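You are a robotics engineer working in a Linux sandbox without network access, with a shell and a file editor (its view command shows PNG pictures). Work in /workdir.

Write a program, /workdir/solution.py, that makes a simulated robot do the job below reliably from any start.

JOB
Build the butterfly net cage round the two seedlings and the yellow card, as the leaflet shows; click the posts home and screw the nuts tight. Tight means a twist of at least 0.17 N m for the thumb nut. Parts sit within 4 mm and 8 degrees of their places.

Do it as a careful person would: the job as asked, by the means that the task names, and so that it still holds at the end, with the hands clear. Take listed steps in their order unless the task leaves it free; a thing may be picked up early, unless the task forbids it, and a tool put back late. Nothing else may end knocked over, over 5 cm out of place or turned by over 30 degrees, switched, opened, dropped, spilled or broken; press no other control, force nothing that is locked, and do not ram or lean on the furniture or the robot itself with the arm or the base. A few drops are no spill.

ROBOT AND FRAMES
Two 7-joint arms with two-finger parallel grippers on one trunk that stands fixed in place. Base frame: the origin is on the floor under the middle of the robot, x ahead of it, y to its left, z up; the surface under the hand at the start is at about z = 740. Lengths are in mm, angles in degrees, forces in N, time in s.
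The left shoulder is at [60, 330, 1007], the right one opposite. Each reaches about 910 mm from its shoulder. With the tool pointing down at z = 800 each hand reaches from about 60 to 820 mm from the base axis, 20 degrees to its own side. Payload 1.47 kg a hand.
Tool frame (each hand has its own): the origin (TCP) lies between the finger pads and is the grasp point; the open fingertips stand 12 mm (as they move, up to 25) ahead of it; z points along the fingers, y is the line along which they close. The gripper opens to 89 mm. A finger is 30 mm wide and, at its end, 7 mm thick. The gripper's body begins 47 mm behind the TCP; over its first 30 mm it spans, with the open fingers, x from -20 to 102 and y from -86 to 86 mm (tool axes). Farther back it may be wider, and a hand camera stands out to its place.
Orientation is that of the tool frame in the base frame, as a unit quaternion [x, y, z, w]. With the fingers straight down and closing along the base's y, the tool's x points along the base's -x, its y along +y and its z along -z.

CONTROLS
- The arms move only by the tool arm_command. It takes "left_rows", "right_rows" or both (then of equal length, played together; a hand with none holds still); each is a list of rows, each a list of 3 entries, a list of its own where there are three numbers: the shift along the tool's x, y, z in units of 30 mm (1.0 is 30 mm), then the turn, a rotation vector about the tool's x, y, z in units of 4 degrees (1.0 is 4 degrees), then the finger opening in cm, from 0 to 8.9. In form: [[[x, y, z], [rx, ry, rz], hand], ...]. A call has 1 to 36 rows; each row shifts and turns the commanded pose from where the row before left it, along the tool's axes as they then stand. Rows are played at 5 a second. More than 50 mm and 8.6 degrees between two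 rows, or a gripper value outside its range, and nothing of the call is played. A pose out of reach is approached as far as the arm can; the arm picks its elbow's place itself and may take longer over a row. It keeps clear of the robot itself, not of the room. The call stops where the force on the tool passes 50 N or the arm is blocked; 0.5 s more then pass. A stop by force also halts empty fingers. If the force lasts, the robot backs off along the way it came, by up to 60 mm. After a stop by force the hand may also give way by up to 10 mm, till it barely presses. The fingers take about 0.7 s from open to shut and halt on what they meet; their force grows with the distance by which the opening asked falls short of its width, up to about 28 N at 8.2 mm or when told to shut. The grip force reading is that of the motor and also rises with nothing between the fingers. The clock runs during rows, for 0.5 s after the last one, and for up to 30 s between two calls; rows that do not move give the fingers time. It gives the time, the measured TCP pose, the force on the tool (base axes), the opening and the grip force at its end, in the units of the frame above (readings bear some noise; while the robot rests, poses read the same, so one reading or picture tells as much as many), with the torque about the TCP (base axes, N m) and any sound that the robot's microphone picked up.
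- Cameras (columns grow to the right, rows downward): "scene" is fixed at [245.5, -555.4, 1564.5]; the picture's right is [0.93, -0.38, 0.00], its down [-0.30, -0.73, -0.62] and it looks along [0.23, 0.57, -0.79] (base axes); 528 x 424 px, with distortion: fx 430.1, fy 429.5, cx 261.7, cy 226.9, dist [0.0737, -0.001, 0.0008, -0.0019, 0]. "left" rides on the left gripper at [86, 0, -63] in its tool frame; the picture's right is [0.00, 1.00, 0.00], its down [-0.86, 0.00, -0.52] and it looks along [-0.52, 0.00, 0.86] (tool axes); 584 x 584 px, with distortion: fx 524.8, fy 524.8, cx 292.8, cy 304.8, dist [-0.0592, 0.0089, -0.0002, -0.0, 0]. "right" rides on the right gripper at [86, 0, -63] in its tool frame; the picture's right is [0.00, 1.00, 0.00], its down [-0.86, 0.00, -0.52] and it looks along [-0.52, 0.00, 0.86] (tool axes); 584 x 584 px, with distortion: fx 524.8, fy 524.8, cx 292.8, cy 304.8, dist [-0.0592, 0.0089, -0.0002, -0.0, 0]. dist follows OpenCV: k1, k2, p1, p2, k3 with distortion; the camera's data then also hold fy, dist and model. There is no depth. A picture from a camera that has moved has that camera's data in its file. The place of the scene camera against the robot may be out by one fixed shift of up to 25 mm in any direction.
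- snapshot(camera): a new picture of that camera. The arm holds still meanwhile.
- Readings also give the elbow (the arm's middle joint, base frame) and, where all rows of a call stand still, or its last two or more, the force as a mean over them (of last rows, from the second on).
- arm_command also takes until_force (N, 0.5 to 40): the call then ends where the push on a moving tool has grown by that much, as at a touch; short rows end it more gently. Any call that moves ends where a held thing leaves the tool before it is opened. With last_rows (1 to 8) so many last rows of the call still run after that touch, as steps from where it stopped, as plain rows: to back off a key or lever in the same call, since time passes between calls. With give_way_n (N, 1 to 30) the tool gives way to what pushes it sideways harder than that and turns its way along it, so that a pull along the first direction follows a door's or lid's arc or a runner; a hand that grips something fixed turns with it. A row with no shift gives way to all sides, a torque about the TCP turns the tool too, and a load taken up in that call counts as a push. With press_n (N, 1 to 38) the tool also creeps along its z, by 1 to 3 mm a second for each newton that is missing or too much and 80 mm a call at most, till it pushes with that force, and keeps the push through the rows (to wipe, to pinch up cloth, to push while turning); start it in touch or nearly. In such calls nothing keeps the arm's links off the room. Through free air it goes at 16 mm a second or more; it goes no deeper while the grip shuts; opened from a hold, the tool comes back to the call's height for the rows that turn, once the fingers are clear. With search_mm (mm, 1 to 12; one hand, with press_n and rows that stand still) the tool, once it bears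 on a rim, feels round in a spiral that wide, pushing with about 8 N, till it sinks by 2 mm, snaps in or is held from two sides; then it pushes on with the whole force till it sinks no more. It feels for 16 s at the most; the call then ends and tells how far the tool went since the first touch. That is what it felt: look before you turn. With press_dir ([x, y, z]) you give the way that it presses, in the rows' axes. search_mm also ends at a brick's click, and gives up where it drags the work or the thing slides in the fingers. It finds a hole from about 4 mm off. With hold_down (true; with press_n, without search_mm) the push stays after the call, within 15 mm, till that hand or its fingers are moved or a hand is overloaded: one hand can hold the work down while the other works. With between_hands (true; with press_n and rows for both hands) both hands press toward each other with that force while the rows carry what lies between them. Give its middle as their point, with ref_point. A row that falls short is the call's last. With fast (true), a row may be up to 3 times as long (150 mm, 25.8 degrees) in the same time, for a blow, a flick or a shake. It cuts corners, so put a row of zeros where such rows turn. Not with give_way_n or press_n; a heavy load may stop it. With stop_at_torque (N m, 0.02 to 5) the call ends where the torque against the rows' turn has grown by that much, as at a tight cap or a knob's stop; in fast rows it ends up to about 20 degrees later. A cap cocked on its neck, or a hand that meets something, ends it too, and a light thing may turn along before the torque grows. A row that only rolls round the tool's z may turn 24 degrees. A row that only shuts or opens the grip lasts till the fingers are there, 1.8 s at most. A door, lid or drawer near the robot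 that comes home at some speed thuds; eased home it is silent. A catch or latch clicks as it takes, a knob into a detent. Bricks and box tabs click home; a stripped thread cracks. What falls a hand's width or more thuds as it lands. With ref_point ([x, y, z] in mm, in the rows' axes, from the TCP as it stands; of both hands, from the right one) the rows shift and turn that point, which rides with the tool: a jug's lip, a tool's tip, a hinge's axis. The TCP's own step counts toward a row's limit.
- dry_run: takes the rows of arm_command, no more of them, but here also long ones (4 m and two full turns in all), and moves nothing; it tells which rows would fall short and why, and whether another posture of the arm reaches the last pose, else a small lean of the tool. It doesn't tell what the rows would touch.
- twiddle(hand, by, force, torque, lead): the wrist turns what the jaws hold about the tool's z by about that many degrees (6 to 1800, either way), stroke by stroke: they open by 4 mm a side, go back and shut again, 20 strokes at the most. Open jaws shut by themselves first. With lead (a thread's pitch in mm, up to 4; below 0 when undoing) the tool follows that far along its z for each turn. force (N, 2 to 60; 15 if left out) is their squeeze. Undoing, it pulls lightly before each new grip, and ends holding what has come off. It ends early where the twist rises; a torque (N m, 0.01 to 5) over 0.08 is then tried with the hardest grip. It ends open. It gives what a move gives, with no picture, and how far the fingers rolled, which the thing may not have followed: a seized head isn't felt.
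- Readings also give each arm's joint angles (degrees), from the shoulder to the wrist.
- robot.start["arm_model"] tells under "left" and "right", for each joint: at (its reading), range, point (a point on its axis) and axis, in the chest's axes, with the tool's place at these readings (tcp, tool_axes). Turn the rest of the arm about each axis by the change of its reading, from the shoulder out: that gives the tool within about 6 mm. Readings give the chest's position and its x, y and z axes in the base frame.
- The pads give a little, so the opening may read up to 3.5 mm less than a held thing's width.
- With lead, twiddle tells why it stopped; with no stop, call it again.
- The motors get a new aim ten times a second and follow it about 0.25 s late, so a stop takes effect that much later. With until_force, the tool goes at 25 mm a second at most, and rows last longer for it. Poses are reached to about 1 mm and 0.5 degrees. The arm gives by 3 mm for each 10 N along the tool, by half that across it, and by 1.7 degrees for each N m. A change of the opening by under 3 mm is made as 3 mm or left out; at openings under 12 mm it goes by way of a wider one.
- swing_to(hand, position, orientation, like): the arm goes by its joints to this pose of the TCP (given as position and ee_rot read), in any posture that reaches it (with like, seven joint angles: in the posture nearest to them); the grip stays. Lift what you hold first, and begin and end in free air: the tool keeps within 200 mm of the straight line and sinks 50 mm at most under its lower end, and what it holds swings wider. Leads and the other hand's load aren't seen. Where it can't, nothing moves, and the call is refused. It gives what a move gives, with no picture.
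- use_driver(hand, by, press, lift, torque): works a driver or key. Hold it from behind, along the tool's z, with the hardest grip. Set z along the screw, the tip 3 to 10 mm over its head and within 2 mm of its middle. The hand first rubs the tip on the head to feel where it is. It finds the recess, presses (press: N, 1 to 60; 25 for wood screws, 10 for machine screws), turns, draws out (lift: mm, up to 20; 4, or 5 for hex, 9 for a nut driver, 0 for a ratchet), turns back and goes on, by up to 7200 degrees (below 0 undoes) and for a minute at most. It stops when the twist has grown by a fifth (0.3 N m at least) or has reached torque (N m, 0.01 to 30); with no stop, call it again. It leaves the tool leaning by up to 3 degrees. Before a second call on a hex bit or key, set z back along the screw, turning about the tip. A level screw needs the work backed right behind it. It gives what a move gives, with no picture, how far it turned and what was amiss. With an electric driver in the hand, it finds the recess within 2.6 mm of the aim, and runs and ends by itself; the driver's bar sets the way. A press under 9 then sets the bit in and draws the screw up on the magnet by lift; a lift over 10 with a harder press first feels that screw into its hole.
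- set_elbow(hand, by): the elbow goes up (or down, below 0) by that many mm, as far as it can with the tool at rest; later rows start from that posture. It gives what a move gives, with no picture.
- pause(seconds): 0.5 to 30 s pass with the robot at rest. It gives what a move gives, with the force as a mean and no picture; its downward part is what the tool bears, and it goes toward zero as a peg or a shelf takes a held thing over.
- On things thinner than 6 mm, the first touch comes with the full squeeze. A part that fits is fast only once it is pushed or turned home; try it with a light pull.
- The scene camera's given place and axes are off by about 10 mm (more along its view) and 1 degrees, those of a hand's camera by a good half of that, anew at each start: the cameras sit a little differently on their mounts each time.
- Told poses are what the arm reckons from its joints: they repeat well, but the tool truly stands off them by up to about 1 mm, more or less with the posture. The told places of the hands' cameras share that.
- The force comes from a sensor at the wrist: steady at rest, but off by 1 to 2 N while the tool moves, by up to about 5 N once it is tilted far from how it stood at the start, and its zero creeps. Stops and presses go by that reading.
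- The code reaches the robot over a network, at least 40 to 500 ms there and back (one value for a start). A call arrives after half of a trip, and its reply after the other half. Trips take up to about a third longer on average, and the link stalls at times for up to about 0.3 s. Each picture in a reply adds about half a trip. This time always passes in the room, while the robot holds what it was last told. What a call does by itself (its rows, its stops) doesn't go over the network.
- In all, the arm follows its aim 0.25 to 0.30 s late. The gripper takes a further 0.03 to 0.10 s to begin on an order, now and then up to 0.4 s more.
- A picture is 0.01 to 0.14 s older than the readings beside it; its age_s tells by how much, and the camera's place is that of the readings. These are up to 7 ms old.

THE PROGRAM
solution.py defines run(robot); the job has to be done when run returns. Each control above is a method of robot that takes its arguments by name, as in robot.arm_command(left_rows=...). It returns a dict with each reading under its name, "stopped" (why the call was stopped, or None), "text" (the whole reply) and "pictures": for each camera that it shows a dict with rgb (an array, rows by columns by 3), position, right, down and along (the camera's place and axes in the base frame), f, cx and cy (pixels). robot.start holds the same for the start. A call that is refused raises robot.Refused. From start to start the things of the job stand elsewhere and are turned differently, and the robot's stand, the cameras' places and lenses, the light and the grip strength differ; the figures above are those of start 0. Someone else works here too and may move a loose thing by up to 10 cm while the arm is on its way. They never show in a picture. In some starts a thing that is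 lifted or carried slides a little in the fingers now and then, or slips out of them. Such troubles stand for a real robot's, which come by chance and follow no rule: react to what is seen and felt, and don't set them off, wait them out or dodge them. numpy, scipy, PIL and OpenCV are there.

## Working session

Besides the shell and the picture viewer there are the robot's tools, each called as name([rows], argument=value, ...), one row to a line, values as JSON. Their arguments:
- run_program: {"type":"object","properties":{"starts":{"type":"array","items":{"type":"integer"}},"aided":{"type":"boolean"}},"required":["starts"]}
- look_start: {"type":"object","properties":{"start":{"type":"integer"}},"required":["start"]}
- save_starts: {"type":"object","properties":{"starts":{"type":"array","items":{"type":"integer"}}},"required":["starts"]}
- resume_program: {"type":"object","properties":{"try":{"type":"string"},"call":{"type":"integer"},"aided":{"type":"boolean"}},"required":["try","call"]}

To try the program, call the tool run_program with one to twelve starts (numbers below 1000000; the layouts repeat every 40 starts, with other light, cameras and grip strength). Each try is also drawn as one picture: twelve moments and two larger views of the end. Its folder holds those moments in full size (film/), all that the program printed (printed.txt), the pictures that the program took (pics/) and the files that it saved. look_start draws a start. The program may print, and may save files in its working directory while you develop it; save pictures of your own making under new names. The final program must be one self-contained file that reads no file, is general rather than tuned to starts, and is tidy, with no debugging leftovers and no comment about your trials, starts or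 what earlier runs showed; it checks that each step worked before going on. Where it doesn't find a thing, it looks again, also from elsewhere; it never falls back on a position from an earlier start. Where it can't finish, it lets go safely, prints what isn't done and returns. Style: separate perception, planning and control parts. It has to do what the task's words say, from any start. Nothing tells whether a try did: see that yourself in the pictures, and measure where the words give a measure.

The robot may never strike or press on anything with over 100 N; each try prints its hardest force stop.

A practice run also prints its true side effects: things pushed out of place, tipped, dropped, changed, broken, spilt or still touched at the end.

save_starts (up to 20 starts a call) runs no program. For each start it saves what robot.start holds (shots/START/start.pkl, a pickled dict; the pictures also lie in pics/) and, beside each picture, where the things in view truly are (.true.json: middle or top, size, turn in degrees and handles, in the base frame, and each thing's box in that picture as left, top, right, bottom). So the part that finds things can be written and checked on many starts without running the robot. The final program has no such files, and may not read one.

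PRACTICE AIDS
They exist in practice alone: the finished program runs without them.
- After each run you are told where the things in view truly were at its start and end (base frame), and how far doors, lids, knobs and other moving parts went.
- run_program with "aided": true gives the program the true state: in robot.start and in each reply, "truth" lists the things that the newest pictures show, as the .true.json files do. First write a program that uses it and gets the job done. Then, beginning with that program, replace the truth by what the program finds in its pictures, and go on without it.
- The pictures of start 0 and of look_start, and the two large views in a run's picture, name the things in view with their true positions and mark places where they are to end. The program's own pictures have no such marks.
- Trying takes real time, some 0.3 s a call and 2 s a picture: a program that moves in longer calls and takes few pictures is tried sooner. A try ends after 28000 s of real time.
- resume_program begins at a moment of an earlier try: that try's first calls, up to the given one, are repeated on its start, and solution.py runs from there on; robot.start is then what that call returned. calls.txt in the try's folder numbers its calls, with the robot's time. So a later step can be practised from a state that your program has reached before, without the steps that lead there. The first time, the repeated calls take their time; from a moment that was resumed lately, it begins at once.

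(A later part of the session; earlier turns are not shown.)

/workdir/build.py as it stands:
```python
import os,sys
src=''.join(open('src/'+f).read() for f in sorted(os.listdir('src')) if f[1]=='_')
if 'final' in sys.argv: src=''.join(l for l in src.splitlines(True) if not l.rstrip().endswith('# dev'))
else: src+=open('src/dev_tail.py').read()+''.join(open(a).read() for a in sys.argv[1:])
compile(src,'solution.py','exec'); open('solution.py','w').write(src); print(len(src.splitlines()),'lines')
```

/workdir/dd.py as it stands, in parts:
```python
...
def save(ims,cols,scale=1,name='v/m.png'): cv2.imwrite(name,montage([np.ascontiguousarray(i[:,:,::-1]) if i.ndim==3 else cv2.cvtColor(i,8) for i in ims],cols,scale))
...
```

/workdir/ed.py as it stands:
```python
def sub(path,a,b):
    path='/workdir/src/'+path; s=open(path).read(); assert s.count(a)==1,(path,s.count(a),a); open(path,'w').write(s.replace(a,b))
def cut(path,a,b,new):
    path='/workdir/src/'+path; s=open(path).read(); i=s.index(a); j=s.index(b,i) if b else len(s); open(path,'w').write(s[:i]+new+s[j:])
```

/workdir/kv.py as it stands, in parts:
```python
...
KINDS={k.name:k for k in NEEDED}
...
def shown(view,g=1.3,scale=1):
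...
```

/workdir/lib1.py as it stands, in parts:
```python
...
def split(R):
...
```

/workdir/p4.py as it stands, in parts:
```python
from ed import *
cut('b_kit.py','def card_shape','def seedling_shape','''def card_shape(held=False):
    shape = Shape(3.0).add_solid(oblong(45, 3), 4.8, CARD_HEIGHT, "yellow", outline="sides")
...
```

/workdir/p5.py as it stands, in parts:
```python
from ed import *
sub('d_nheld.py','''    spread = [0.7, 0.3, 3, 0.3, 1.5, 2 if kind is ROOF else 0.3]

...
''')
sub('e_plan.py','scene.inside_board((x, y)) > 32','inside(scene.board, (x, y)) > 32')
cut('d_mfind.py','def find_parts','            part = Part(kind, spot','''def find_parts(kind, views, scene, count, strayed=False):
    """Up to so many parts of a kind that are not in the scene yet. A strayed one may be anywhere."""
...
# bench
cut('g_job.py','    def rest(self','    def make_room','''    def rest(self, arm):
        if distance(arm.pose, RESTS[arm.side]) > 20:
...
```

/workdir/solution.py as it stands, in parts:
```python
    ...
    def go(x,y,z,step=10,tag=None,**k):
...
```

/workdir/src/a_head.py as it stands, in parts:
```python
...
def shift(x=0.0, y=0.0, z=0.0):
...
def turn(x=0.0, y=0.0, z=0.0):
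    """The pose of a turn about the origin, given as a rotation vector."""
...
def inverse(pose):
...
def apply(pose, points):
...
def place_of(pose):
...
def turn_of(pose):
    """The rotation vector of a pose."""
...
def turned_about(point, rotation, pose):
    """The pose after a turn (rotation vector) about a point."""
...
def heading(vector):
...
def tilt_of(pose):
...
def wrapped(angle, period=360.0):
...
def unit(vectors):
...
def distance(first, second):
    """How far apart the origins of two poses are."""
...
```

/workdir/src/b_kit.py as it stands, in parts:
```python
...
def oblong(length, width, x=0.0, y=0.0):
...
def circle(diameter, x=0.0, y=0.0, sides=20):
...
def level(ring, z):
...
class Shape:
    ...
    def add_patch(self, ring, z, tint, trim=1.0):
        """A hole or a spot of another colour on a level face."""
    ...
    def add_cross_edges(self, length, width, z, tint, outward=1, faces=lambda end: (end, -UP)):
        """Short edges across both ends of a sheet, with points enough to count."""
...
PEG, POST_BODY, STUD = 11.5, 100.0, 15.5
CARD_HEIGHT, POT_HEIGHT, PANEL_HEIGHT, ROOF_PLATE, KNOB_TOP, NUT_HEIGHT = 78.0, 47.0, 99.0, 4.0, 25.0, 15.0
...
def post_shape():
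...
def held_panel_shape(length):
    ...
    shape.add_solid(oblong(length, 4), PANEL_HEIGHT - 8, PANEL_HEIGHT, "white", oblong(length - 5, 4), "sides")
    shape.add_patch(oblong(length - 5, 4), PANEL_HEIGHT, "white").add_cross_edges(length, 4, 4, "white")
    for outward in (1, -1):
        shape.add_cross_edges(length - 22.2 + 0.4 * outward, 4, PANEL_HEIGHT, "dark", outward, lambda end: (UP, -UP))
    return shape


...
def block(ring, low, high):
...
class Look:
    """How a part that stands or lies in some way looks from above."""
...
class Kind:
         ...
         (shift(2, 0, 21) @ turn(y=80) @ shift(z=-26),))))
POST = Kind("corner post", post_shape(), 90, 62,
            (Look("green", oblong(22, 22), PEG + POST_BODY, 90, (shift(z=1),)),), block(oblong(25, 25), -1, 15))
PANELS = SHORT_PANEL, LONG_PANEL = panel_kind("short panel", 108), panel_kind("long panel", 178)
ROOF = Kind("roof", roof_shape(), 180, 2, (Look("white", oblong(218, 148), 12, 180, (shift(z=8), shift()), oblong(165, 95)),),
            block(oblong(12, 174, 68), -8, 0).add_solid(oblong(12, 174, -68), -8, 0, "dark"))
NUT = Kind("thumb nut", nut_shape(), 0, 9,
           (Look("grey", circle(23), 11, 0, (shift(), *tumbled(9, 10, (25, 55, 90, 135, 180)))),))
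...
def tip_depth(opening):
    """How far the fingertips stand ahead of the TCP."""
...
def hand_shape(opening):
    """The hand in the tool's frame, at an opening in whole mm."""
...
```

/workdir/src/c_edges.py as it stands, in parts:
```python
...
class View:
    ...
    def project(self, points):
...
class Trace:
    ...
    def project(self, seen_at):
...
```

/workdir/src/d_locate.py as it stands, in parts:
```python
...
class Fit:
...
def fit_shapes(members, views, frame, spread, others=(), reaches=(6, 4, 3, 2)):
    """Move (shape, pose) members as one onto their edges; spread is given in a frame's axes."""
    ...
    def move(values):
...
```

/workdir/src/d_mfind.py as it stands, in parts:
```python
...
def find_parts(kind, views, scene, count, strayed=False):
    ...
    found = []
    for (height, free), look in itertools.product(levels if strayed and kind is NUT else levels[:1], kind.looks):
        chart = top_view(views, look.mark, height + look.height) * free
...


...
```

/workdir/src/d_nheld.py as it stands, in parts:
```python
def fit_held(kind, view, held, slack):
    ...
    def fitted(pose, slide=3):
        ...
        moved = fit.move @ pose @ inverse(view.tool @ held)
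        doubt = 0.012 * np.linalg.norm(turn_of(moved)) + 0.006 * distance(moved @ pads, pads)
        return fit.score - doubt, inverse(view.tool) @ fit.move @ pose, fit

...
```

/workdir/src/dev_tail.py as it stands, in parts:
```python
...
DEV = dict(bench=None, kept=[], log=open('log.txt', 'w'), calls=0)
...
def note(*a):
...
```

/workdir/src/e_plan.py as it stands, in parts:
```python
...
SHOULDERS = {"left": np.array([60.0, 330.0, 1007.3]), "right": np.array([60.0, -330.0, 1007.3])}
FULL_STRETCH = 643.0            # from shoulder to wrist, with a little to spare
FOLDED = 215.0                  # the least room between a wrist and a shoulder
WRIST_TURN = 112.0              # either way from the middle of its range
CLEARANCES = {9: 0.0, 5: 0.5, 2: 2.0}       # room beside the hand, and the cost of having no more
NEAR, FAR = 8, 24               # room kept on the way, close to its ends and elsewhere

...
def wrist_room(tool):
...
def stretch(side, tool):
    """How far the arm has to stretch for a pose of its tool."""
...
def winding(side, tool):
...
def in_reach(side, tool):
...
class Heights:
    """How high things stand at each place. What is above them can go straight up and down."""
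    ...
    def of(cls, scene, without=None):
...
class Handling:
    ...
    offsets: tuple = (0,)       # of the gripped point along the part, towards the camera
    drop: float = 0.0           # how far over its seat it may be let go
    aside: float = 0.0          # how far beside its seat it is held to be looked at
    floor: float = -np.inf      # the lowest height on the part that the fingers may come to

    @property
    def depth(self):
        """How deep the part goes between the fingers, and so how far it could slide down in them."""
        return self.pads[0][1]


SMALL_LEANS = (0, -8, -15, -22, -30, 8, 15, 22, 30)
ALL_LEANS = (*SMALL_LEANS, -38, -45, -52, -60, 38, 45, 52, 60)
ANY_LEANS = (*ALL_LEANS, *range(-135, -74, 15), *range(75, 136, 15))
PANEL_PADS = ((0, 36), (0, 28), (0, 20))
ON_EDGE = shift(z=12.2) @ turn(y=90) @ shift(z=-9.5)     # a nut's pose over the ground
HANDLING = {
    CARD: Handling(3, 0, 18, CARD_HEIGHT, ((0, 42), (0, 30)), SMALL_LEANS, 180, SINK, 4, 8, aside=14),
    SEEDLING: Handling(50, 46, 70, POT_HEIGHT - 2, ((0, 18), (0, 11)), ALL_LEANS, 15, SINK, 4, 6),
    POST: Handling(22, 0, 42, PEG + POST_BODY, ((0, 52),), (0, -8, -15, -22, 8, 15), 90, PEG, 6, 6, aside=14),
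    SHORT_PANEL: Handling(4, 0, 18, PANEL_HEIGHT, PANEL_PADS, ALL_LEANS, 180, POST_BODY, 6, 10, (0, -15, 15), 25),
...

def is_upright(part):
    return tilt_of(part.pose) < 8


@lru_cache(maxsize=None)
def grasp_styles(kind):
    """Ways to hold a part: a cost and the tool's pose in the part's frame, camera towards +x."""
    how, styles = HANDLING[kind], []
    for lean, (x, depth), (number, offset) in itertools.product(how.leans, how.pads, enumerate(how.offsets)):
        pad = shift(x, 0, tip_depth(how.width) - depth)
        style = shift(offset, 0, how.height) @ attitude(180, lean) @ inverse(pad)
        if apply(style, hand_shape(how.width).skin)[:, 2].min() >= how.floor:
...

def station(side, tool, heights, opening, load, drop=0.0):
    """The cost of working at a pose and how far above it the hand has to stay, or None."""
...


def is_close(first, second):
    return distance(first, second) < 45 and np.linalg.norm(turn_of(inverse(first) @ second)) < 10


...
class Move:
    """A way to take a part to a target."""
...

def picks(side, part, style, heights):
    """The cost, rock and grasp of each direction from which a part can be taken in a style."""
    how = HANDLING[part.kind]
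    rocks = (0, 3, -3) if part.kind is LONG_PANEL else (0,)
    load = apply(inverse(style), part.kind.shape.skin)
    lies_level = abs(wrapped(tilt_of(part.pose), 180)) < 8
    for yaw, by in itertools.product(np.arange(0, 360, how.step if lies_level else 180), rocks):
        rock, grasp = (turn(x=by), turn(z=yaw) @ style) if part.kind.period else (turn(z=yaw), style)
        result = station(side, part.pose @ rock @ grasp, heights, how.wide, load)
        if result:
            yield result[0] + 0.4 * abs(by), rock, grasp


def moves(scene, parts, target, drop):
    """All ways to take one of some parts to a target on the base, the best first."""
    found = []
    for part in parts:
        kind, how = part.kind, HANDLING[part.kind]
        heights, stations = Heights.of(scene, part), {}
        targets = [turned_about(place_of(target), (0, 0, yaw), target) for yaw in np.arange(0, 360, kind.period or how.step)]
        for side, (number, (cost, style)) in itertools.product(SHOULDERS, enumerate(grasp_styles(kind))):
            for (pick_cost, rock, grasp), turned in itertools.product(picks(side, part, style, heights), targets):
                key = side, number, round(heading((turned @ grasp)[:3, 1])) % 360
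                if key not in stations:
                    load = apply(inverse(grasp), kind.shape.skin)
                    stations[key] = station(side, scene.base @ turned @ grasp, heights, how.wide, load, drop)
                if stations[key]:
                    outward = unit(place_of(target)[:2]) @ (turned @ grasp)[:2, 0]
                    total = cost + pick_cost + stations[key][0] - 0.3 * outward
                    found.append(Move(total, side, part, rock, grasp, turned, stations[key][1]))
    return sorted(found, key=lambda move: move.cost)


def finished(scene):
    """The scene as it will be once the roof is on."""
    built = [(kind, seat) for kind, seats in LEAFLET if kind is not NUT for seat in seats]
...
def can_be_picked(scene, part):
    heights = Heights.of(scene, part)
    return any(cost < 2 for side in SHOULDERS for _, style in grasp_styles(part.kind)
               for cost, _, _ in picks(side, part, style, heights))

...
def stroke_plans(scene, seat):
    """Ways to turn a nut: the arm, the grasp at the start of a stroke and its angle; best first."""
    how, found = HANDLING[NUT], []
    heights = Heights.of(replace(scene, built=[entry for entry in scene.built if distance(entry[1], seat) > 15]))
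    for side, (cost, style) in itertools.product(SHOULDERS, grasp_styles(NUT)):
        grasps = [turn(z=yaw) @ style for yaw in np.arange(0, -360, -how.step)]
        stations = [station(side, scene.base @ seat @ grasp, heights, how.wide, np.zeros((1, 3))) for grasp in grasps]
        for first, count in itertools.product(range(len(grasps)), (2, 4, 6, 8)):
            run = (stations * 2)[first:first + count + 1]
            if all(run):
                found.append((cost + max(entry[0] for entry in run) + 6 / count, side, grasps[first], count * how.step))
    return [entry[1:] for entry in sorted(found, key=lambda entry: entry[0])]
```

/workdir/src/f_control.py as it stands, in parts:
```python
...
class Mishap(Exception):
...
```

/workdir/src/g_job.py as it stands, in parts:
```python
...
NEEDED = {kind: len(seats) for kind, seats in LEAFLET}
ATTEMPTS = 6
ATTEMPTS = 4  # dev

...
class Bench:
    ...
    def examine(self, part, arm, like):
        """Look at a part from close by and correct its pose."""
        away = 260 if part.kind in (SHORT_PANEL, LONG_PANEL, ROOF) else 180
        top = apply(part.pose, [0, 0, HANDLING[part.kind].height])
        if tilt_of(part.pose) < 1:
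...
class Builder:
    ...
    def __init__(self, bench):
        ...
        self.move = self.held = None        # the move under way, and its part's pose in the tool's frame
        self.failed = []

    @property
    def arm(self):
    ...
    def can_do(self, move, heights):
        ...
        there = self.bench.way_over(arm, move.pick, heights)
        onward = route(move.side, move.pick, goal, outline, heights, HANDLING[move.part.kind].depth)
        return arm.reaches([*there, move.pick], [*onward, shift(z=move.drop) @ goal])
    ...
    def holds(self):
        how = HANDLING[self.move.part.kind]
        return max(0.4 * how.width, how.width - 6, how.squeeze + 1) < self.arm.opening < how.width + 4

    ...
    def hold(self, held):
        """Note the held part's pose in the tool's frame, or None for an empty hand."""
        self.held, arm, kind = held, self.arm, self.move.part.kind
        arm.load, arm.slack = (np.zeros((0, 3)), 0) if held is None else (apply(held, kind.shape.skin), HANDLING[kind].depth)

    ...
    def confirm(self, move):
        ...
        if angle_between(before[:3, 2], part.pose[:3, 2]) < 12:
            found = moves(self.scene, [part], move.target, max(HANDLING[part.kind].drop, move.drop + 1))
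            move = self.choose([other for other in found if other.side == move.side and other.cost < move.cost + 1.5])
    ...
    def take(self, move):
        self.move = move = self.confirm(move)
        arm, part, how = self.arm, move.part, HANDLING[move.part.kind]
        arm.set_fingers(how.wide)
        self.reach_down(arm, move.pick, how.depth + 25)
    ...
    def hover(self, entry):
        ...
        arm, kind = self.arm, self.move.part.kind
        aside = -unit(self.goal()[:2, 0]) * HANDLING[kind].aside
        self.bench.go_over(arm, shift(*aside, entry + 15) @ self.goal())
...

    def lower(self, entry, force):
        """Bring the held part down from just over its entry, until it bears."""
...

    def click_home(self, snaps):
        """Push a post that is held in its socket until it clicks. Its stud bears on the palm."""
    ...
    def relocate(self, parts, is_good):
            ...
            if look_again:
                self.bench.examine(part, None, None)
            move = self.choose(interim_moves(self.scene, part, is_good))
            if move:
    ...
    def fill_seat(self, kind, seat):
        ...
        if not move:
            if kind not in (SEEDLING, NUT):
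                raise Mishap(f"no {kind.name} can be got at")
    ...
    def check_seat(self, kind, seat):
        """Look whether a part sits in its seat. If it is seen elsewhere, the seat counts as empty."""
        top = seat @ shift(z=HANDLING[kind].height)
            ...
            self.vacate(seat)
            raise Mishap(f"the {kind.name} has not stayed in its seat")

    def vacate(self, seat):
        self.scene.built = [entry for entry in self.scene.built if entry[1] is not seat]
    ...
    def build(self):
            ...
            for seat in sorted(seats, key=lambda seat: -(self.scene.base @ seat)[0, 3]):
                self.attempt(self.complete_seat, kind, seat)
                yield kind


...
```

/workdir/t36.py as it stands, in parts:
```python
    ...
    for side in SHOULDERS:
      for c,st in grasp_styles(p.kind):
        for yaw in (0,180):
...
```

```bash
cd /workdir && python3 - <<'E'
from ed import *
# --- kit
sub('b_kit.py','''    shape.add_patch(oblong(length - 5, 4), PANEL_HEIGHT, "white").add_cross_edges(length, 4, 4, "white")
''','''    shape.add_patch(oblong(length - 5, 4), PANEL_HEIGHT, "white").add_cross_edges(length, 4, 4, "white")
    shape.add_cross_edges(length, 4, PANEL_HEIGHT - 8, "white", faces=lambda end: (end, 8 * end + 2.5 * UP))
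    shape.add_cross_edges(length - 5, 4, PANEL_HEIGHT, "white", faces=lambda end: (UP, 8 * end + 2.5 * UP))
''')
sub('b_kit.py','''POST = Kind("corner post", post_shape(), 90, 62,
            (Look("green", oblong(22, 22), PEG + POST_BODY, 90, (shift(z=1),)),), block(oblong(25, 25), -1, 15))
''','''POST = Kind("corner post", post_shape(), 90, 62, (
    Look("green", oblong(22, 22), PEG + POST_BODY, 90, (shift(z=1),)),
    Look("green", oblong(POST_BODY + 4, 22), 18, 180,
         tuple(shift(z=11) @ turn(z=yaw) @ turn(y=90) @ shift(z=-60) for yaw in (0, 180)))), block(oblong(25, 25), -1, 15))
''')
sub('d_mfind.py','''levels if strayed and kind is NUT else levels[:1]''','''levels if strayed and kind not in (*PANELS, ROOF) else levels[:1]''')
E
(python3 t39.py 0 "long panel" "short panel" "thumb nut" roof); cat > t41.py <<'E'
from t40 import *
show('old',old,False)
for a in (0,0.1,0.2):
    for b,p in ((.012,1),(.025,1),(.035,1),(.004,2),(.008,2)): show((a,b,p),new(a,b,.8,p),False)
show('x',new(0,.025,.8))
for run,call,kind,e,tilt,C in D:
    if (run,call) in (('036_start150',620),('036_start132',597)):
        print(run)
        for c in sorted(C,key=lambda c:-sc(c))[:4]+[C[0]]: print('  ',c['e'],round(c['et'],1),round(c['share'],2),round(c['weak'],2),round(c['m']),round(c['turn'],1),round(c['d'],1))
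E
python3 t41.py
```

```text
old 25 of 302
(0, 0.012, 1) 25 of 302
(0, 0.025, 1) 21 of 302
(0, 0.035, 1) 19 of 302
(0, 0.004, 2) 24 of 302
(0, 0.008, 2) 18 of 302
(0.1, 0.012, 1) 26 of 302
(0.1, 0.025, 1) 22 of 302
(0.1, 0.035, 1) 20 of 302
(0.1, 0.004, 2) 25 of 302
(0.1, 0.008, 2) 17 of 302
(0.2, 0.012, 1) 27 of 302
(0.2, 0.025, 1) 23 of 302
(0.2, 0.035, 1) 21 of 302
(0.2, 0.004, 2) 25 of 302
(0.2, 0.008, 2) 20 of 302
x 21 of 302
    027_start41 376 short panel [ 0.1 -0.3  4.6] 0.1 0.89 20 true [  0.2   0.3 -24.9] 0
    027_start41 495 long panel [-2.  -1.  -2.7] 2.6 0.9 33 true [ 0.3  1.  -9.9] 1
    027_start90 389 short panel [ 1.6 -0.4  9.6] 0.8 0.84 19 true [  0.4   0.5 -24.7] 0
    028_start43 493 long panel [-3.3 -0.2 -0.3] 2.3 0.95 39 true [1.5 0.1 0.4] 1
    028_start45 485 long panel [ 8.2 -1.  -0.6] -0.3 0.75 44 true [-7.9  0.7 -0.1] 1
    028_start51 484 long panel [-1.9  0.9 -1.2] 3.9 0.9 37 true [-0.5 -0.9  0. ] 0
    028_start90 409 short panel [2.3 0.1 9.4] -2.0 0.89 20 true [ -2.5  -0.  -32.5] 2
    034_start100 472 long panel [ 1.3 -0.1 -4.5] 0.3 0.74 33 true [-0.3 -0.   0.5] 0
    034_start101 846 thumb nut [-2.8 -0.3 -2.1] -0.9 0.67 26 true [-0.3  0.2  1.2] 1
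    034_start103 368 short panel [ 2.7 -0.5  3.9] 1.8 0.8 27 true [ 2.4  0.4 -4.5] 2
    034_start103 444 long panel [-2.8 -0.6  1.5] -1.1 0.81 33 true [ 1.6  0.6 -1.8] 2
    034_start105 522 long panel [-3.4  0.5  2.2] 6.0 0.95 39 true [-0.9 -0.5  1.9] 0
    036_start132 643 long panel [-2.   1.1  2.9] 4.9 0.91 37 true [-1.3 -1.1 -0.3] 0
    036_start150 629 long panel [ 4.7  0.3 -3.5] -4.9 0.7 22 true [-4.7 -0.2  3.8] 5
    036_start150 1196 thumb nut [-2.  -1.  -2.2] -0.2 0.67 22 true [-0.   1.   0.4] 1
    027_start41 309 corner post [-0.9  0.1 -5.7] 1.6 0.84 34 true [ -0.3  -0.1 -39.4] 0
    027_start90 191 seedling [7.5 0.7 6.7] 0.3 0.23 17 true [-8.4 -0.1 -2.6] 1
    028_start43 178 seedling [-2.9  0.1 -0.4] 3.1 0.86 32 true [ 1.2 -0.   0.8] 0
    034_start101 143 seedling [-4.5 -0.1 -3.7] -4.6 0.22 8 true [1.3 0.3 0.5] 5
    034_start105 109 yellow card [ 2.6  0.5 -1.6] 2.7 0.87 26 true [-0.9 -0.5  1.3] 0
    036_start150 191 seedling [-1.  -0.1  0.7] 2.2 0.76 32 true [0.3 0.1 0.1] 0
036_start132
   [10.8  0.8  1. ] 6.0 0.83 0.73 26 9.1 4.0
   [0.9 1.  1.9] -0.2 0.8 0.67 24 2.6 1.0
   [ 8.8  0.6 -2.8] 4.0 0.79 0.67 25 7.2 6.7
   [ 2.9  0.7 -4.9] -2.5 0.75 0.66 21 0.4 7.5
   [2.2 1.  2.8] -1.6 0.7 0.6 22 1.2 0.6
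036_start150
   [-1.  -0.8  0.1] 0.1 0.71 0.57 25 0.1 0.8
   [-0.8 -0.8  1.3] 0.2 0.65 0.48 23 0.4 1.7
   [-1.2 -0.8  0.9] 0.4 0.54 0.4 19 0.2 1.7
   [-1.1 -0.8  1.6] 0.3 0.54 0.4 19 0.2 2.3
   [-1.  -0.8  0.1] 0.1 0.71 0.57 25 0.1 0.8
```

```bash
cd /workdir && cat > t42.py <<'E'
from t39 import *
ims=[]
for r in recs(['long panel','short panel']):
    if (r['run'],r['call']) in (('034_start105',522),('036_start132',643),('028_start51',484),('036_start132',597),('036_start150',620),('034_start100',472)):
        view,kind,held=r['view'],KINDS[r['kind']],r['held']
        pads = view.tool @ shift(z=tip_depth(view.opening) - 10); pads = shift(*place_of(pads)) @ turn(z=heading(pads[:3, 1]) - 90)
        fit=fit_shapes([(kind.held_shape,view.tool@held)],[view],pads,[0.7,.3,1,.3,1.5,.3],reaches=(10,6,4,2))
        P=fit.move@view.tool@held; c=apply(inverse(P),place_of(view.camera)); L=178 if 'long' in kind.name else 108
        print(r['run'],round(fit.share,2),round(fit.weakest,2),'cam',c.round(1),LAST['values'][:6].round(1))
        im=shown(view,1.0,2); s=np.sign(c[0])
        for x,z in ((L/2,4),(L/2,91),(L/2-2.5,99)):
            p=view.project(apply(P,[s*x,0,z])); cv2.line(im,(int(p[0]*2)+50,int(p[1]*2+.5)),(int(p[0]*2)+90,int(p[1]*2+.5)),(0,255,255),1)
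        x0=int(view.project(apply(P,[s*L/2,0,91]))[0]*2); ims.append(im[:760,x0-110:x0+110])
save(ims,6,1)
E
python3 t42.py
```

```text
028_start51 0.72 0.6 cam [ 58.3  -3.2 196.6] [ 0.6 -0.  -0.2  0.   0.6  0. ]
034_start100 0.63 0.6 cam [ 54.    6.1 185.7] [-0.  -0.1  0.   0.   0.   0. ]
034_start105 0.86 0.6 cam [ 59.4   0.2 186.5] [ 0.1 -0.1  0.2  0.   0.3  0. ]
036_start132 0.7 0.6 cam [-43.5   3.8 185. ] [-0.4  0.1  0.4 -0.   1.2 -0. ]
036_start132 0.81 0.6 cam [ 61.2  -0.6 188.6] [-0.2 -0.1  0.3  0.  -0.1  0. ]
036_start150 0.71 0.57 cam [ 92.9  -2.6 144.5] [ 0.6  0.   0.5  0.  -0.1  0. ]
```

View /workdir/v/m.png

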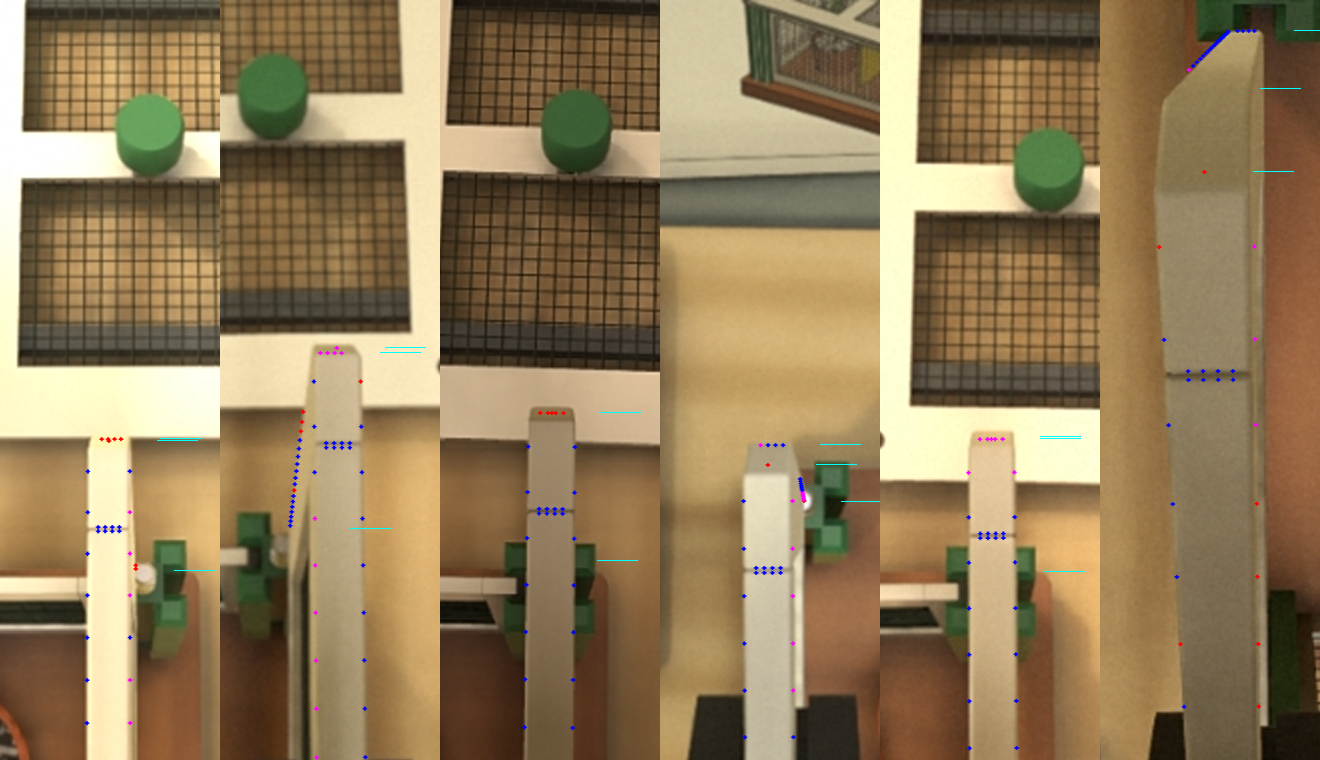

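```bash
cd /workdir && python3 - <<'E'
from ed import *
sub('b_kit.py','''    shape.add_cross_edges(length, 4, PANEL_HEIGHT - 8, "white", faces=lambda end: (end, 8 * end + 2.5 * UP))
    shape.add_cross_edges(length - 5, 4, PANEL_HEIGHT, "white", faces=lambda end: (UP, 8 * end + 2.5 * UP))
''','')
E
(python3 t39.py 0 "long panel" "short panel" "thumb nut" roof); cat > t41.py <<'E'
from t40 import *
show('old',old,False)
for a in (0,0.1):
    for b,p in ((.025,1),(.035,1),(.005,2),(.008,2),(.012,2),(.02,2)): show((a,b,p),new(a,b,.8,p),False)
show('x',new(0,.012,.8,2))
E
python3 t41.py; grep -h "held" runs/02[4-9]*/log.txt runs/03[46]*/log.txt | grep -v reply | python3 -c "
import sys,re
for l in sys.stdin:
    v=re.findall(r'\[([^\]]*)\]',l)
    if len(v)>2 and abs(float(v[2].split()[2]))>1.5: print(l.strip())"
```

```text
old 20 of 302
(0, 0.025, 1) 16 of 302
(0, 0.035, 1) 16 of 302
(0, 0.005, 2) 19 of 302
(0, 0.008, 2) 16 of 302
(0, 0.012, 2) 15 of 302
(0, 0.02, 2) 15 of 302
(0.1, 0.025, 1) 17 of 302
(0.1, 0.035, 1) 16 of 302
(0.1, 0.005, 2) 19 of 302
(0.1, 0.008, 2) 16 of 302
(0.1, 0.012, 2) 16 of 302
(0.1, 0.02, 2) 16 of 302
x 15 of 302
    027_start41 376 short panel [ 0.3 -0.3  4.3] 0.3 0.87 16 true [  0.2   0.3 -24.9] 0
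    027_start90 389 short panel [ 0.3 -0.4  8.2] 0.4 0.82 15 true [  0.4   0.5 -24.7] 0
    028_start45 485 long panel [ 8.2 -1.  -0.6] -0.3 0.75 44 true [-7.9  0.7 -0.1] 1
    028_start90 409 short panel [2.3 0.1 9.4] -2.0 0.87 16 true [ -2.5  -0.  -32.5] 2
    034_start103 368 short panel [-2.7 -0.5  4.4] -0.8 0.65 22 true [ 2.4  0.4 -4.5] 2
    036_start132 597 short panel [ 3.3  0.8 -1. ] -2.8 0.79 22 true [-3.2 -0.9 -2.7] 3
    036_start132 607 short panel [ 3.3  0.6 -1. ] -2.8 0.8 22 true [-3.3 -0.6  0.9] 3
    036_start150 629 long panel [ 4.7  0.3 -3.5] -4.9 0.7 22 true [-4.7 -0.2  3.8] 5
    036_start150 1196 thumb nut [-2.  -1.  -2.2] -0.2 0.67 22 true [-0.   1.   0.4] 1
    027_start41 309 corner post [-0.9  0.1 -5.7] 1.6 0.84 34 true [ -0.3  -0.1 -39.4] 0
    027_start90 191 seedling [7.5 0.7 6.7] 0.3 0.23 17 true [-8.4 -0.1 -2.6] 1
    028_start43 178 seedling [-2.9  0.1 -0.4] 3.1 0.86 32 true [ 1.2 -0.   0.8] 0
    034_start101 143 seedling [-4.5 -0.1 -3.7] -4.6 0.22 8 true [1.3 0.3 0.5] 5
    034_start105 109 yellow card [ 2.6  0.5 -1.6] 2.7 0.87 26 true [-0.9 -0.5  1.3] 0
    036_start150 191 seedling [-1.  -0.1  0.7] 2.2 0.76 32 true [0.3 0.1 0.1] 0
#592 t954 held [0.77 0.56/62] [ 0.1  0.5 -0. ] [-0.1 -0.1 -3.8] 24.50
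```

```bash
cd /workdir && python3 - <<'E'
from ed import *
sub('d_nheld.py','''        doubt = 0.012 * np.linalg.norm(turn_of(moved)) + 0.006 * distance(moved @ pads, pads)
''','''        doubt = min(0.012 * tilt_of(moved) ** 2, 0.25) + 0.012 * abs(turn_of(moved)[2]) + 0.006 * distance(moved @ pads, pads)
''')
# --- planning
sub('e_plan.py','''CLEARANCES = {9: 0.0, 5: 0.5, 2: 2.0}       # room beside the hand, and the cost of having no more
''','''CLEARANCES = {9: 0.0, 5: 0.5, 2: 2.0, 0: 4.0}       # room beside the hand, and the cost of having no more
WRIST_BULK = np.vstack([level(circle(230), z) for z in (-210, -260, -310)])       # where the wrist may stand out to
''')
sub('e_plan.py','''    floor: float = -np.inf      # the lowest height on the part that the fingers may come to
''','''    floor: float = -np.inf      # the lowest height on the part that the fingers may come to
''')
sub('e_plan.py','''        return self.pads[0][1]

''','''        return self.pads[0][1]

    @property
    def openings(self):
        """The usual opening and a narrow one for tight places, with their costs."""
        return {self.wide: 0.0, max(self.width + 8, 12): 1.2}

''')
sub('e_plan.py','''    CARD: Handling(3, 0, 18, CARD_HEIGHT, ((0, 42), (0, 30)), SMALL_LEANS, 180, SINK, 4, 8, aside=14),
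''','''    CARD: Handling(3, 0, 18, CARD_HEIGHT, ((0, 42), (0, 30), (0, 18), (20, 18), (-20, 18)), SMALL_LEANS, 180,
                   SINK, 4, 8, aside=14),
''')
sub('e_plan.py','''

def is_upright(part):
    return tilt_of(part.pose) < 8


@lru_cache(maxsize=None)
def grasp_styles(kind):
    """Ways to hold a part: a cost and the tool's pose in the part's frame, camera towards +x."""
    how, styles = HANDLING[kind], []
''','''RIGHTING = {                    # how parts are taken that have fallen over, where that differs
    POST: replace(HANDLING[POST], height=80, pads=((0, 17), (0, 14), (0, 20)), leans=(-45, 45, -38, 38, -52, 52),
                  offsets=(0,), aside=0),
}


def is_upright(part):
    return tilt_of(part.pose) < 8


def handling(part):
    return HANDLING[part.kind] if is_upright(part) else RIGHTING.get(part.kind, HANDLING[part.kind])


@lru_cache(maxsize=None)
def grasp_styles(how):
    """Ways to hold a part: a cost and the tool's pose in the part's frame, camera towards +x."""
    styles = []
''')
cut('e_plan.py','def station(','def is_close(','''@dataclass(order=True)
class Station:
    """What it takes to work at a pose."""
    cost: float
    lack: float                 # how far above the pose the hand has to stay
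    opening: float


def station(side, tool, heights, how, load, drop=0.0):
    """The easiest way to work at a pose, or None."""
    if not in_reach(side, tool) or tool[2, 2] > -0.45:
        return None
    options = []
    for opening, cost in how.openings.items():
        if not options or min(options).cost > cost:
            hand = apply(tool, hand_shape(opening).skin)
            lacks = {margin: max(0.0, heights.lack(hand, margin) + 1.5) for margin in CLEARANCES}
            options += [Station(cost + CLEARANCES[margin] + 0.06 * lack, lack, opening)
                        for margin, lack in lacks.items() if lack <= drop]
    if not options:
        return None
    rise = max(heights.lack(hand, NEAR), heights.lack(apply(tool, load), NEAR)) + 10
    best, reach = min(options), stretch(side, shift(z=rise) @ tool)
    best.cost += 0.04 * max(0, reach - 615) + 0.01 * max(0, FOLDED + 70 - wrist_room(tool))
    best.cost += 0.6 * (winding(side, tool) / WRIST_TURN) ** 2 + 2.5 * (heights.lack(apply(tool, WRIST_BULK), NEAR) > 0)
    return best if reach <= FULL_STRETCH else None


''')
sub('e_plan.py','''    drop: float

    @property
    def pick(self):''','''    drop: float
    opening: float              # of the fingers on the way in and out

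    @property
    def how(self):
        return handling(self.part)

    @property
    def pick(self):''')
cut('e_plan.py','def picks(','def finished(','''def picks(side, part, style, heights):
    """The station, rock and grasp of each direction from which a part can be taken in a style."""
    how = handling(part)
    rocks = (0, 3, -3) if part.kind is LONG_PANEL else (0,)
    load = apply(inverse(style), part.kind.shape.skin)
    lies_level = abs(wrapped(tilt_of(part.pose), 180)) < 8
    for yaw, by in itertools.product(np.arange(0, 360, how.step if lies_level else 180), rocks):
        rock, grasp = (turn(x=by), turn(z=yaw) @ style) if part.kind.period else (turn(z=yaw), style)
        start = station(side, part.pose @ rock @ grasp, heights, how, load)
        if start:
            start.cost += 0.4 * abs(by)
            yield start, rock, grasp


def moves(scene, parts, target, drop):
    """All ways to take one of some parts to a target on the base, the best first."""
    found = []
    for part in parts:
        kind, how = part.kind, handling(part)
        heights, stations = Heights.of(scene, part), {}
        targets = [turned_about(place_of(target), (0, 0, yaw), target) for yaw in np.arange(0, 360, kind.period or how.step)]
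        for side, (number, (cost, style)) in itertools.product(SHOULDERS, enumerate(grasp_styles(how))):
            for (start, rock, grasp), turned in itertools.product(picks(side, part, style, heights), targets):
                key = side, number, round(heading((turned @ grasp)[:3, 1])) % 360
                if key not in stations:
                    load = apply(inverse(grasp), kind.shape.skin)
                    stations[key] = station(side, scene.base @ turned @ grasp, heights, how, load, drop)
                if end := stations[key]:
                    outward = unit(place_of(target)[:2]) @ (turned @ grasp)[:2, 0]
                    total = cost + start.cost + end.cost - 0.3 * outward
                    found.append(Move(total, side, part, rock, grasp, turned, end.lack, min(start.opening, end.opening)))
    return sorted(found, key=lambda move: move.cost)


''')
sub('e_plan.py','''    return any(cost < 2 for side in SHOULDERS for _, style in grasp_styles(part.kind)
               for cost, _, _ in picks(side, part, style, heights))''','''    return any(start.cost < 1.5 for side in SHOULDERS for _, style in grasp_styles(handling(part))
               for start, _, _ in picks(side, part, style, heights))''')
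sub('e_plan.py','''    how, found = HANDLING[NUT], []
''','''    how, found = HANDLING[NUT], []
''')
sub('e_plan.py','''itertools.product(SHOULDERS, grasp_styles(NUT)):''','''itertools.product(SHOULDERS, grasp_styles(how)):''')
sub('e_plan.py','''heights, how.wide, np.zeros((1, 3))) for grasp in grasps]''','''heights, how, np.zeros((1, 3))) for grasp in grasps]''')
sub('e_plan.py','''            if all(run):
                found.append((cost + max(entry[0] for entry in run) + 6 / count,''','''            if all(entry and entry.opening == how.wide for entry in run):
                found.append((cost + max(run).cost + 6 / count,''')
# --- job
sub('g_job.py','''        away = 260 if part.kind in (SHORT_PANEL, LONG_PANEL, ROOF) else 180
''','''        away = 260 if part.kind in (*PANELS, ROOF) or not is_upright(part) and part.kind is POST else 180
''')
sub('g_job.py','''                self.bench.examine(part, None, None)
''','''                self.bench.examine(part, self.bench.nearest_arms(part.middle)[0], None)
''')
sub('g_job.py','''heights, HANDLING[move.part.kind].depth)''','''heights, move.how.depth)''')
sub('g_job.py','''        how = HANDLING[self.move.part.kind]
        return max(''','''        how = self.move.how
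        return max(''')
sub('g_job.py','''        self.held, arm, kind = held, self.arm, self.move.part.kind
        arm.load, arm.slack = (np.zeros((0, 3)), 0) if held is None else (apply(held, kind.shape.skin), HANDLING[kind].depth)''',
'''        self.held, arm, skin = held, self.arm, self.move.part.kind.shape.skin
        arm.load, arm.slack = (np.zeros((0, 3)), 0) if held is None else (apply(held, skin), self.move.how.depth)''')
sub('g_job.py','''max(HANDLING[part.kind].drop, move.drop + 1))''','''max(move.how.drop, move.drop + 1))''')
sub('g_job.py','''        arm, part, how = self.arm, move.part, HANDLING[move.part.kind]
        arm.set_fingers(how.wide)''','''        arm, part, how = self.arm, move.part, move.how
        arm.set_fingers(move.opening)''')
sub('g_job.py','''* HANDLING[kind].aside''','''* self.move.how.aside''')
cut('g_job.py','    def lower(self','    def click_home(','''    def come_down_to(self, height, force):
        """Bring the held part down from where it hovers to a height over its target, unless it bears before."""
        arm, start = self.arm, shift(z=height) @ self.goal()
        above = [shift(z=z) @ start for z in np.arange(self.height_left() - height, 0, -4)]
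        arm.follow([next((pose for pose in above if in_reach(arm.side, pose)), start)])
        if not arm.feel_to(start, force, 5.0) or distance(arm.pose, start) < 3:
            arm.settle(start)

    def sink(self, step):
        """Go on straight down until the held part bears, or is low enough to be let go."""
        lowest = shift(z=(self.move.drop or -3) - self.height_left()) @ self.arm.pose
        self.arm.feel_to(lowest, self.move.how.push, step)
        note("lowered", self.height_left(), self.arm.reading("force"), place_of(self.arm.pose) - place_of(self.goal()))  # dev

    def plug_in(self, entry):
        """Lower the held part, and feel round for the way in if it lands on a rim."""
        how, drop = self.move.how, self.move.drop
        self.come_down_to(entry + 3, how.push)
        self.arm.feel_to(shift(z=drop or -3) @ self.goal(), how.push, 2.0)
        note("lowered", self.height_left(), self.arm.reading("force"), place_of(self.arm.pose) - place_of(self.goal()))  # dev
        if self.height_left() > drop + how.inside:
            self.arm.press(8, rows=2, search_mm=4)
            note("searched", self.height_left(), place_of(self.arm.pose) - place_of(self.goal()))  # dev
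            if self.height_left() > drop + how.inside / 2 and self.move.part.kind is not NUT:
                self.sink(3.0)

    def slide_in(self, entry):
        """Try a panel at and beside its place until it passes the rim. A firm push on one end would swing it."""
        arm, clear = self.arm, entry + STUD + 4
        self.come_down_to(clear, POKE_FORCE)
        for offset in POKES:
            aim = self.scene.base @ self.move.target @ shift(*offset) @ inverse(self.held)
            if self.height_left() < clear - 2:
                arm.follow([shift(z=clear - self.height_left()) @ arm.pose])
            arm.settle(shift(z=clear) @ aim)
            arm.feel_to(shift(z=entry - 12) @ aim, POKE_FORCE, 3.0)
            note("poked", self.height_left(), offset)  # dev
            if self.height_left() < entry - 2:
                break
        else:
            return
        for _ in range(3):
            self.sink(4.0)
            if self.height_left() < self.move.drop + self.move.how.inside / 2:
                return
            arm.press(3, rows=5, give_way_n=1)
            note("pressed", self.height_left(), arm.reading("force"))  # dev

    def insert(self, entry, approach):
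        """Set the held part into its target."""
        kind, drop, inside = self.move.part.kind, self.move.drop, self.move.how.inside
        for _ in range(3):
            approach(entry)
            if kind in PANELS:
                self.slide_in(entry)
            else:
                self.plug_in(entry)
            if 3 < self.height_left() < inside and not drop:
                self.arm.press(6, give_way_n=1.5)
                note("pressed", self.height_left(), self.arm.reading("force"))  # dev
            self.check_hold()
            if self.height_left() < drop + inside:
                return
        raise Mishap(f"the {kind.name} does not go in")

    def let_go(self):
        self.arm.set_fingers(self.move.opening)
        self.hold(None)

''')
sub('g_job.py','''ATTEMPTS = 6
''','''POKES = ((0, 0), (2.5, 0), (-2.5, 0), (0, 1.5), (0, -1.5), (5, 0), (-5, 0), (8, 0), (-8, 0))  # along and across a panel
POKE_FORCE = 2.5
ATTEMPTS = 6
''')
sub('g_job.py','''            if kind not in (SEEDLING, NUT):''','''            if kind not in (SEEDLING, POST, NUT):''')
E
grep -n "def set_down" -A8 src/g_job.py; python3 build.py; sed -i 's/grasp_styles(p.kind)/grasp_styles(handling(p))/' t36.py t35.py; cat >> t36.py <<'E'
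    t=time.time(); m=next(iter(interim_moves(S,p,lambda q:True)),None); print('MOVE',m and (m.side,m.cost,m.opening,tilt_of(m.pick@TOOL_DOWN),tilt_of(m.target)),time.time()-t)
E
python3 t36.py 036_start107 | grep -v "^   *(\|\.\."
```

```text
430:    def set_down(self):
431-        """Stand the held part on the board, or in its holder."""
432-        kind = self.move.part.kind
433-        self.insert(kind.holder.box.top[0, 2] + 1 if kind.holder else 6, self.hover)
434-        self.let_go()
435-        self.scene.loose.append(Part(kind, self.scene.base @ self.move.target))
436-
437-    def relocate(self, parts, is_good):
438-        """Stand one of some parts on a free spot."""
2199 lines
seated [[366.0, 510.0, 749.0], [369.0, -351.0, 749.0], [720.0, -350.0, 749.0], [718.0, 511.0, 749.0]] [564.1   79.86 767.22]
   seedling [446.3 538.3 761.5] 80 [-0.25  0.95  0.17] lowest 739.2
[('cauliflower seedling', [442.0, 555.0, 763.0], 80)]
MOVE ('left', np.float64(5.577513792943275), 58, np.float64(58.186199063811245), np.float64(0.0009102824624388679)) 0.38994812965393066
   thumb nut [407.1 525.6 751.5] 90 [ 0.5   0.86 -0.01] lowest 739.3
[('thumb nut', [406.0, 525.0, 752.0], 90)]
MOVE None 3.0873465538024902
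```

```bash
cd /workdir && python3 - <<'E'
from ed import *
sub('e_plan.py','''    POST: replace(HANDLING[POST], height=80, pads=((0, 17), (0, 14), (0, 20)), leans=(-45, 45, -38, 38, -52, 52),
                  offsets=(0,), aside=0),
''','''    POST: replace(HANDLING[POST], height=75, pads=((7, 7), (-7, 7), (7, 5), (-7, 5)), leans=(-45, 45, -38, 38, -52, 52)),
''')
sub('g_job.py','''        """Look whether a part sits in its seat. If it is seen elsewhere, the seat counts as empty."""''',
'''        """Look whether a part sits in its seat. If it is seen elsewhere, the seat counts as empty."""''')
sub('g_job.py','''            raise Mishap(f"the {kind.name} has not stayed in its seat")
''','''            raise Mishap(f"the {kind.name} has not stayed in its seat")
        self.unseen.append(kind)
''')
sub('g_job.py','''        self.failed = []

    @property''','''        self.failed = []                    # moves that did not work in this step
        self.unseen = []                    # parts that were put in, but are not to be seen in their seats

    @property''')
sub('g_job.py','''                self.attempt(self.complete_seat, kind, seat)
                yield kind
''','''                self.unseen = []
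                self.attempt(self.complete_seat, kind, seat)
                if not self.unseen:
                    yield kind
''')
E
cat > x_hook.py <<'E'

import random
DROPS = {POST: [None, 11]}
_follow, _take = Arm.follow, Builder.take
def take(self, move):
    _take(self, move); rows = DROPS.get(move.part.kind)
    DEV['drop'] = rows.pop(0) if rows else None
def follow(self, poses, rest=1):
    if DEV.get('drop') and len(self.load) and len(poses) > 3:
        n = DEV.pop('drop'); dense = [p for a, b in zip([self.pose, *poses], poses) for p in line(a, b)]
        steps = self.steps_to(dense); n = min(n, len(steps) - 1); rows = self.rows(steps[:n - 2]); self.order = self.opening + 14
        self.link.call('arm_command', **{f'{self.side}_rows': rows + self.rows(steps[n - 2:n + 1])})
        note('DROPPED', place_of(self.pose)); raise Mishap('dropped on purpose')
    _follow(self, poses, rest)
Arm.follow, Builder.take = follow, take
E
python3 build.py x_hook.py
```

```text
2217 lines
```

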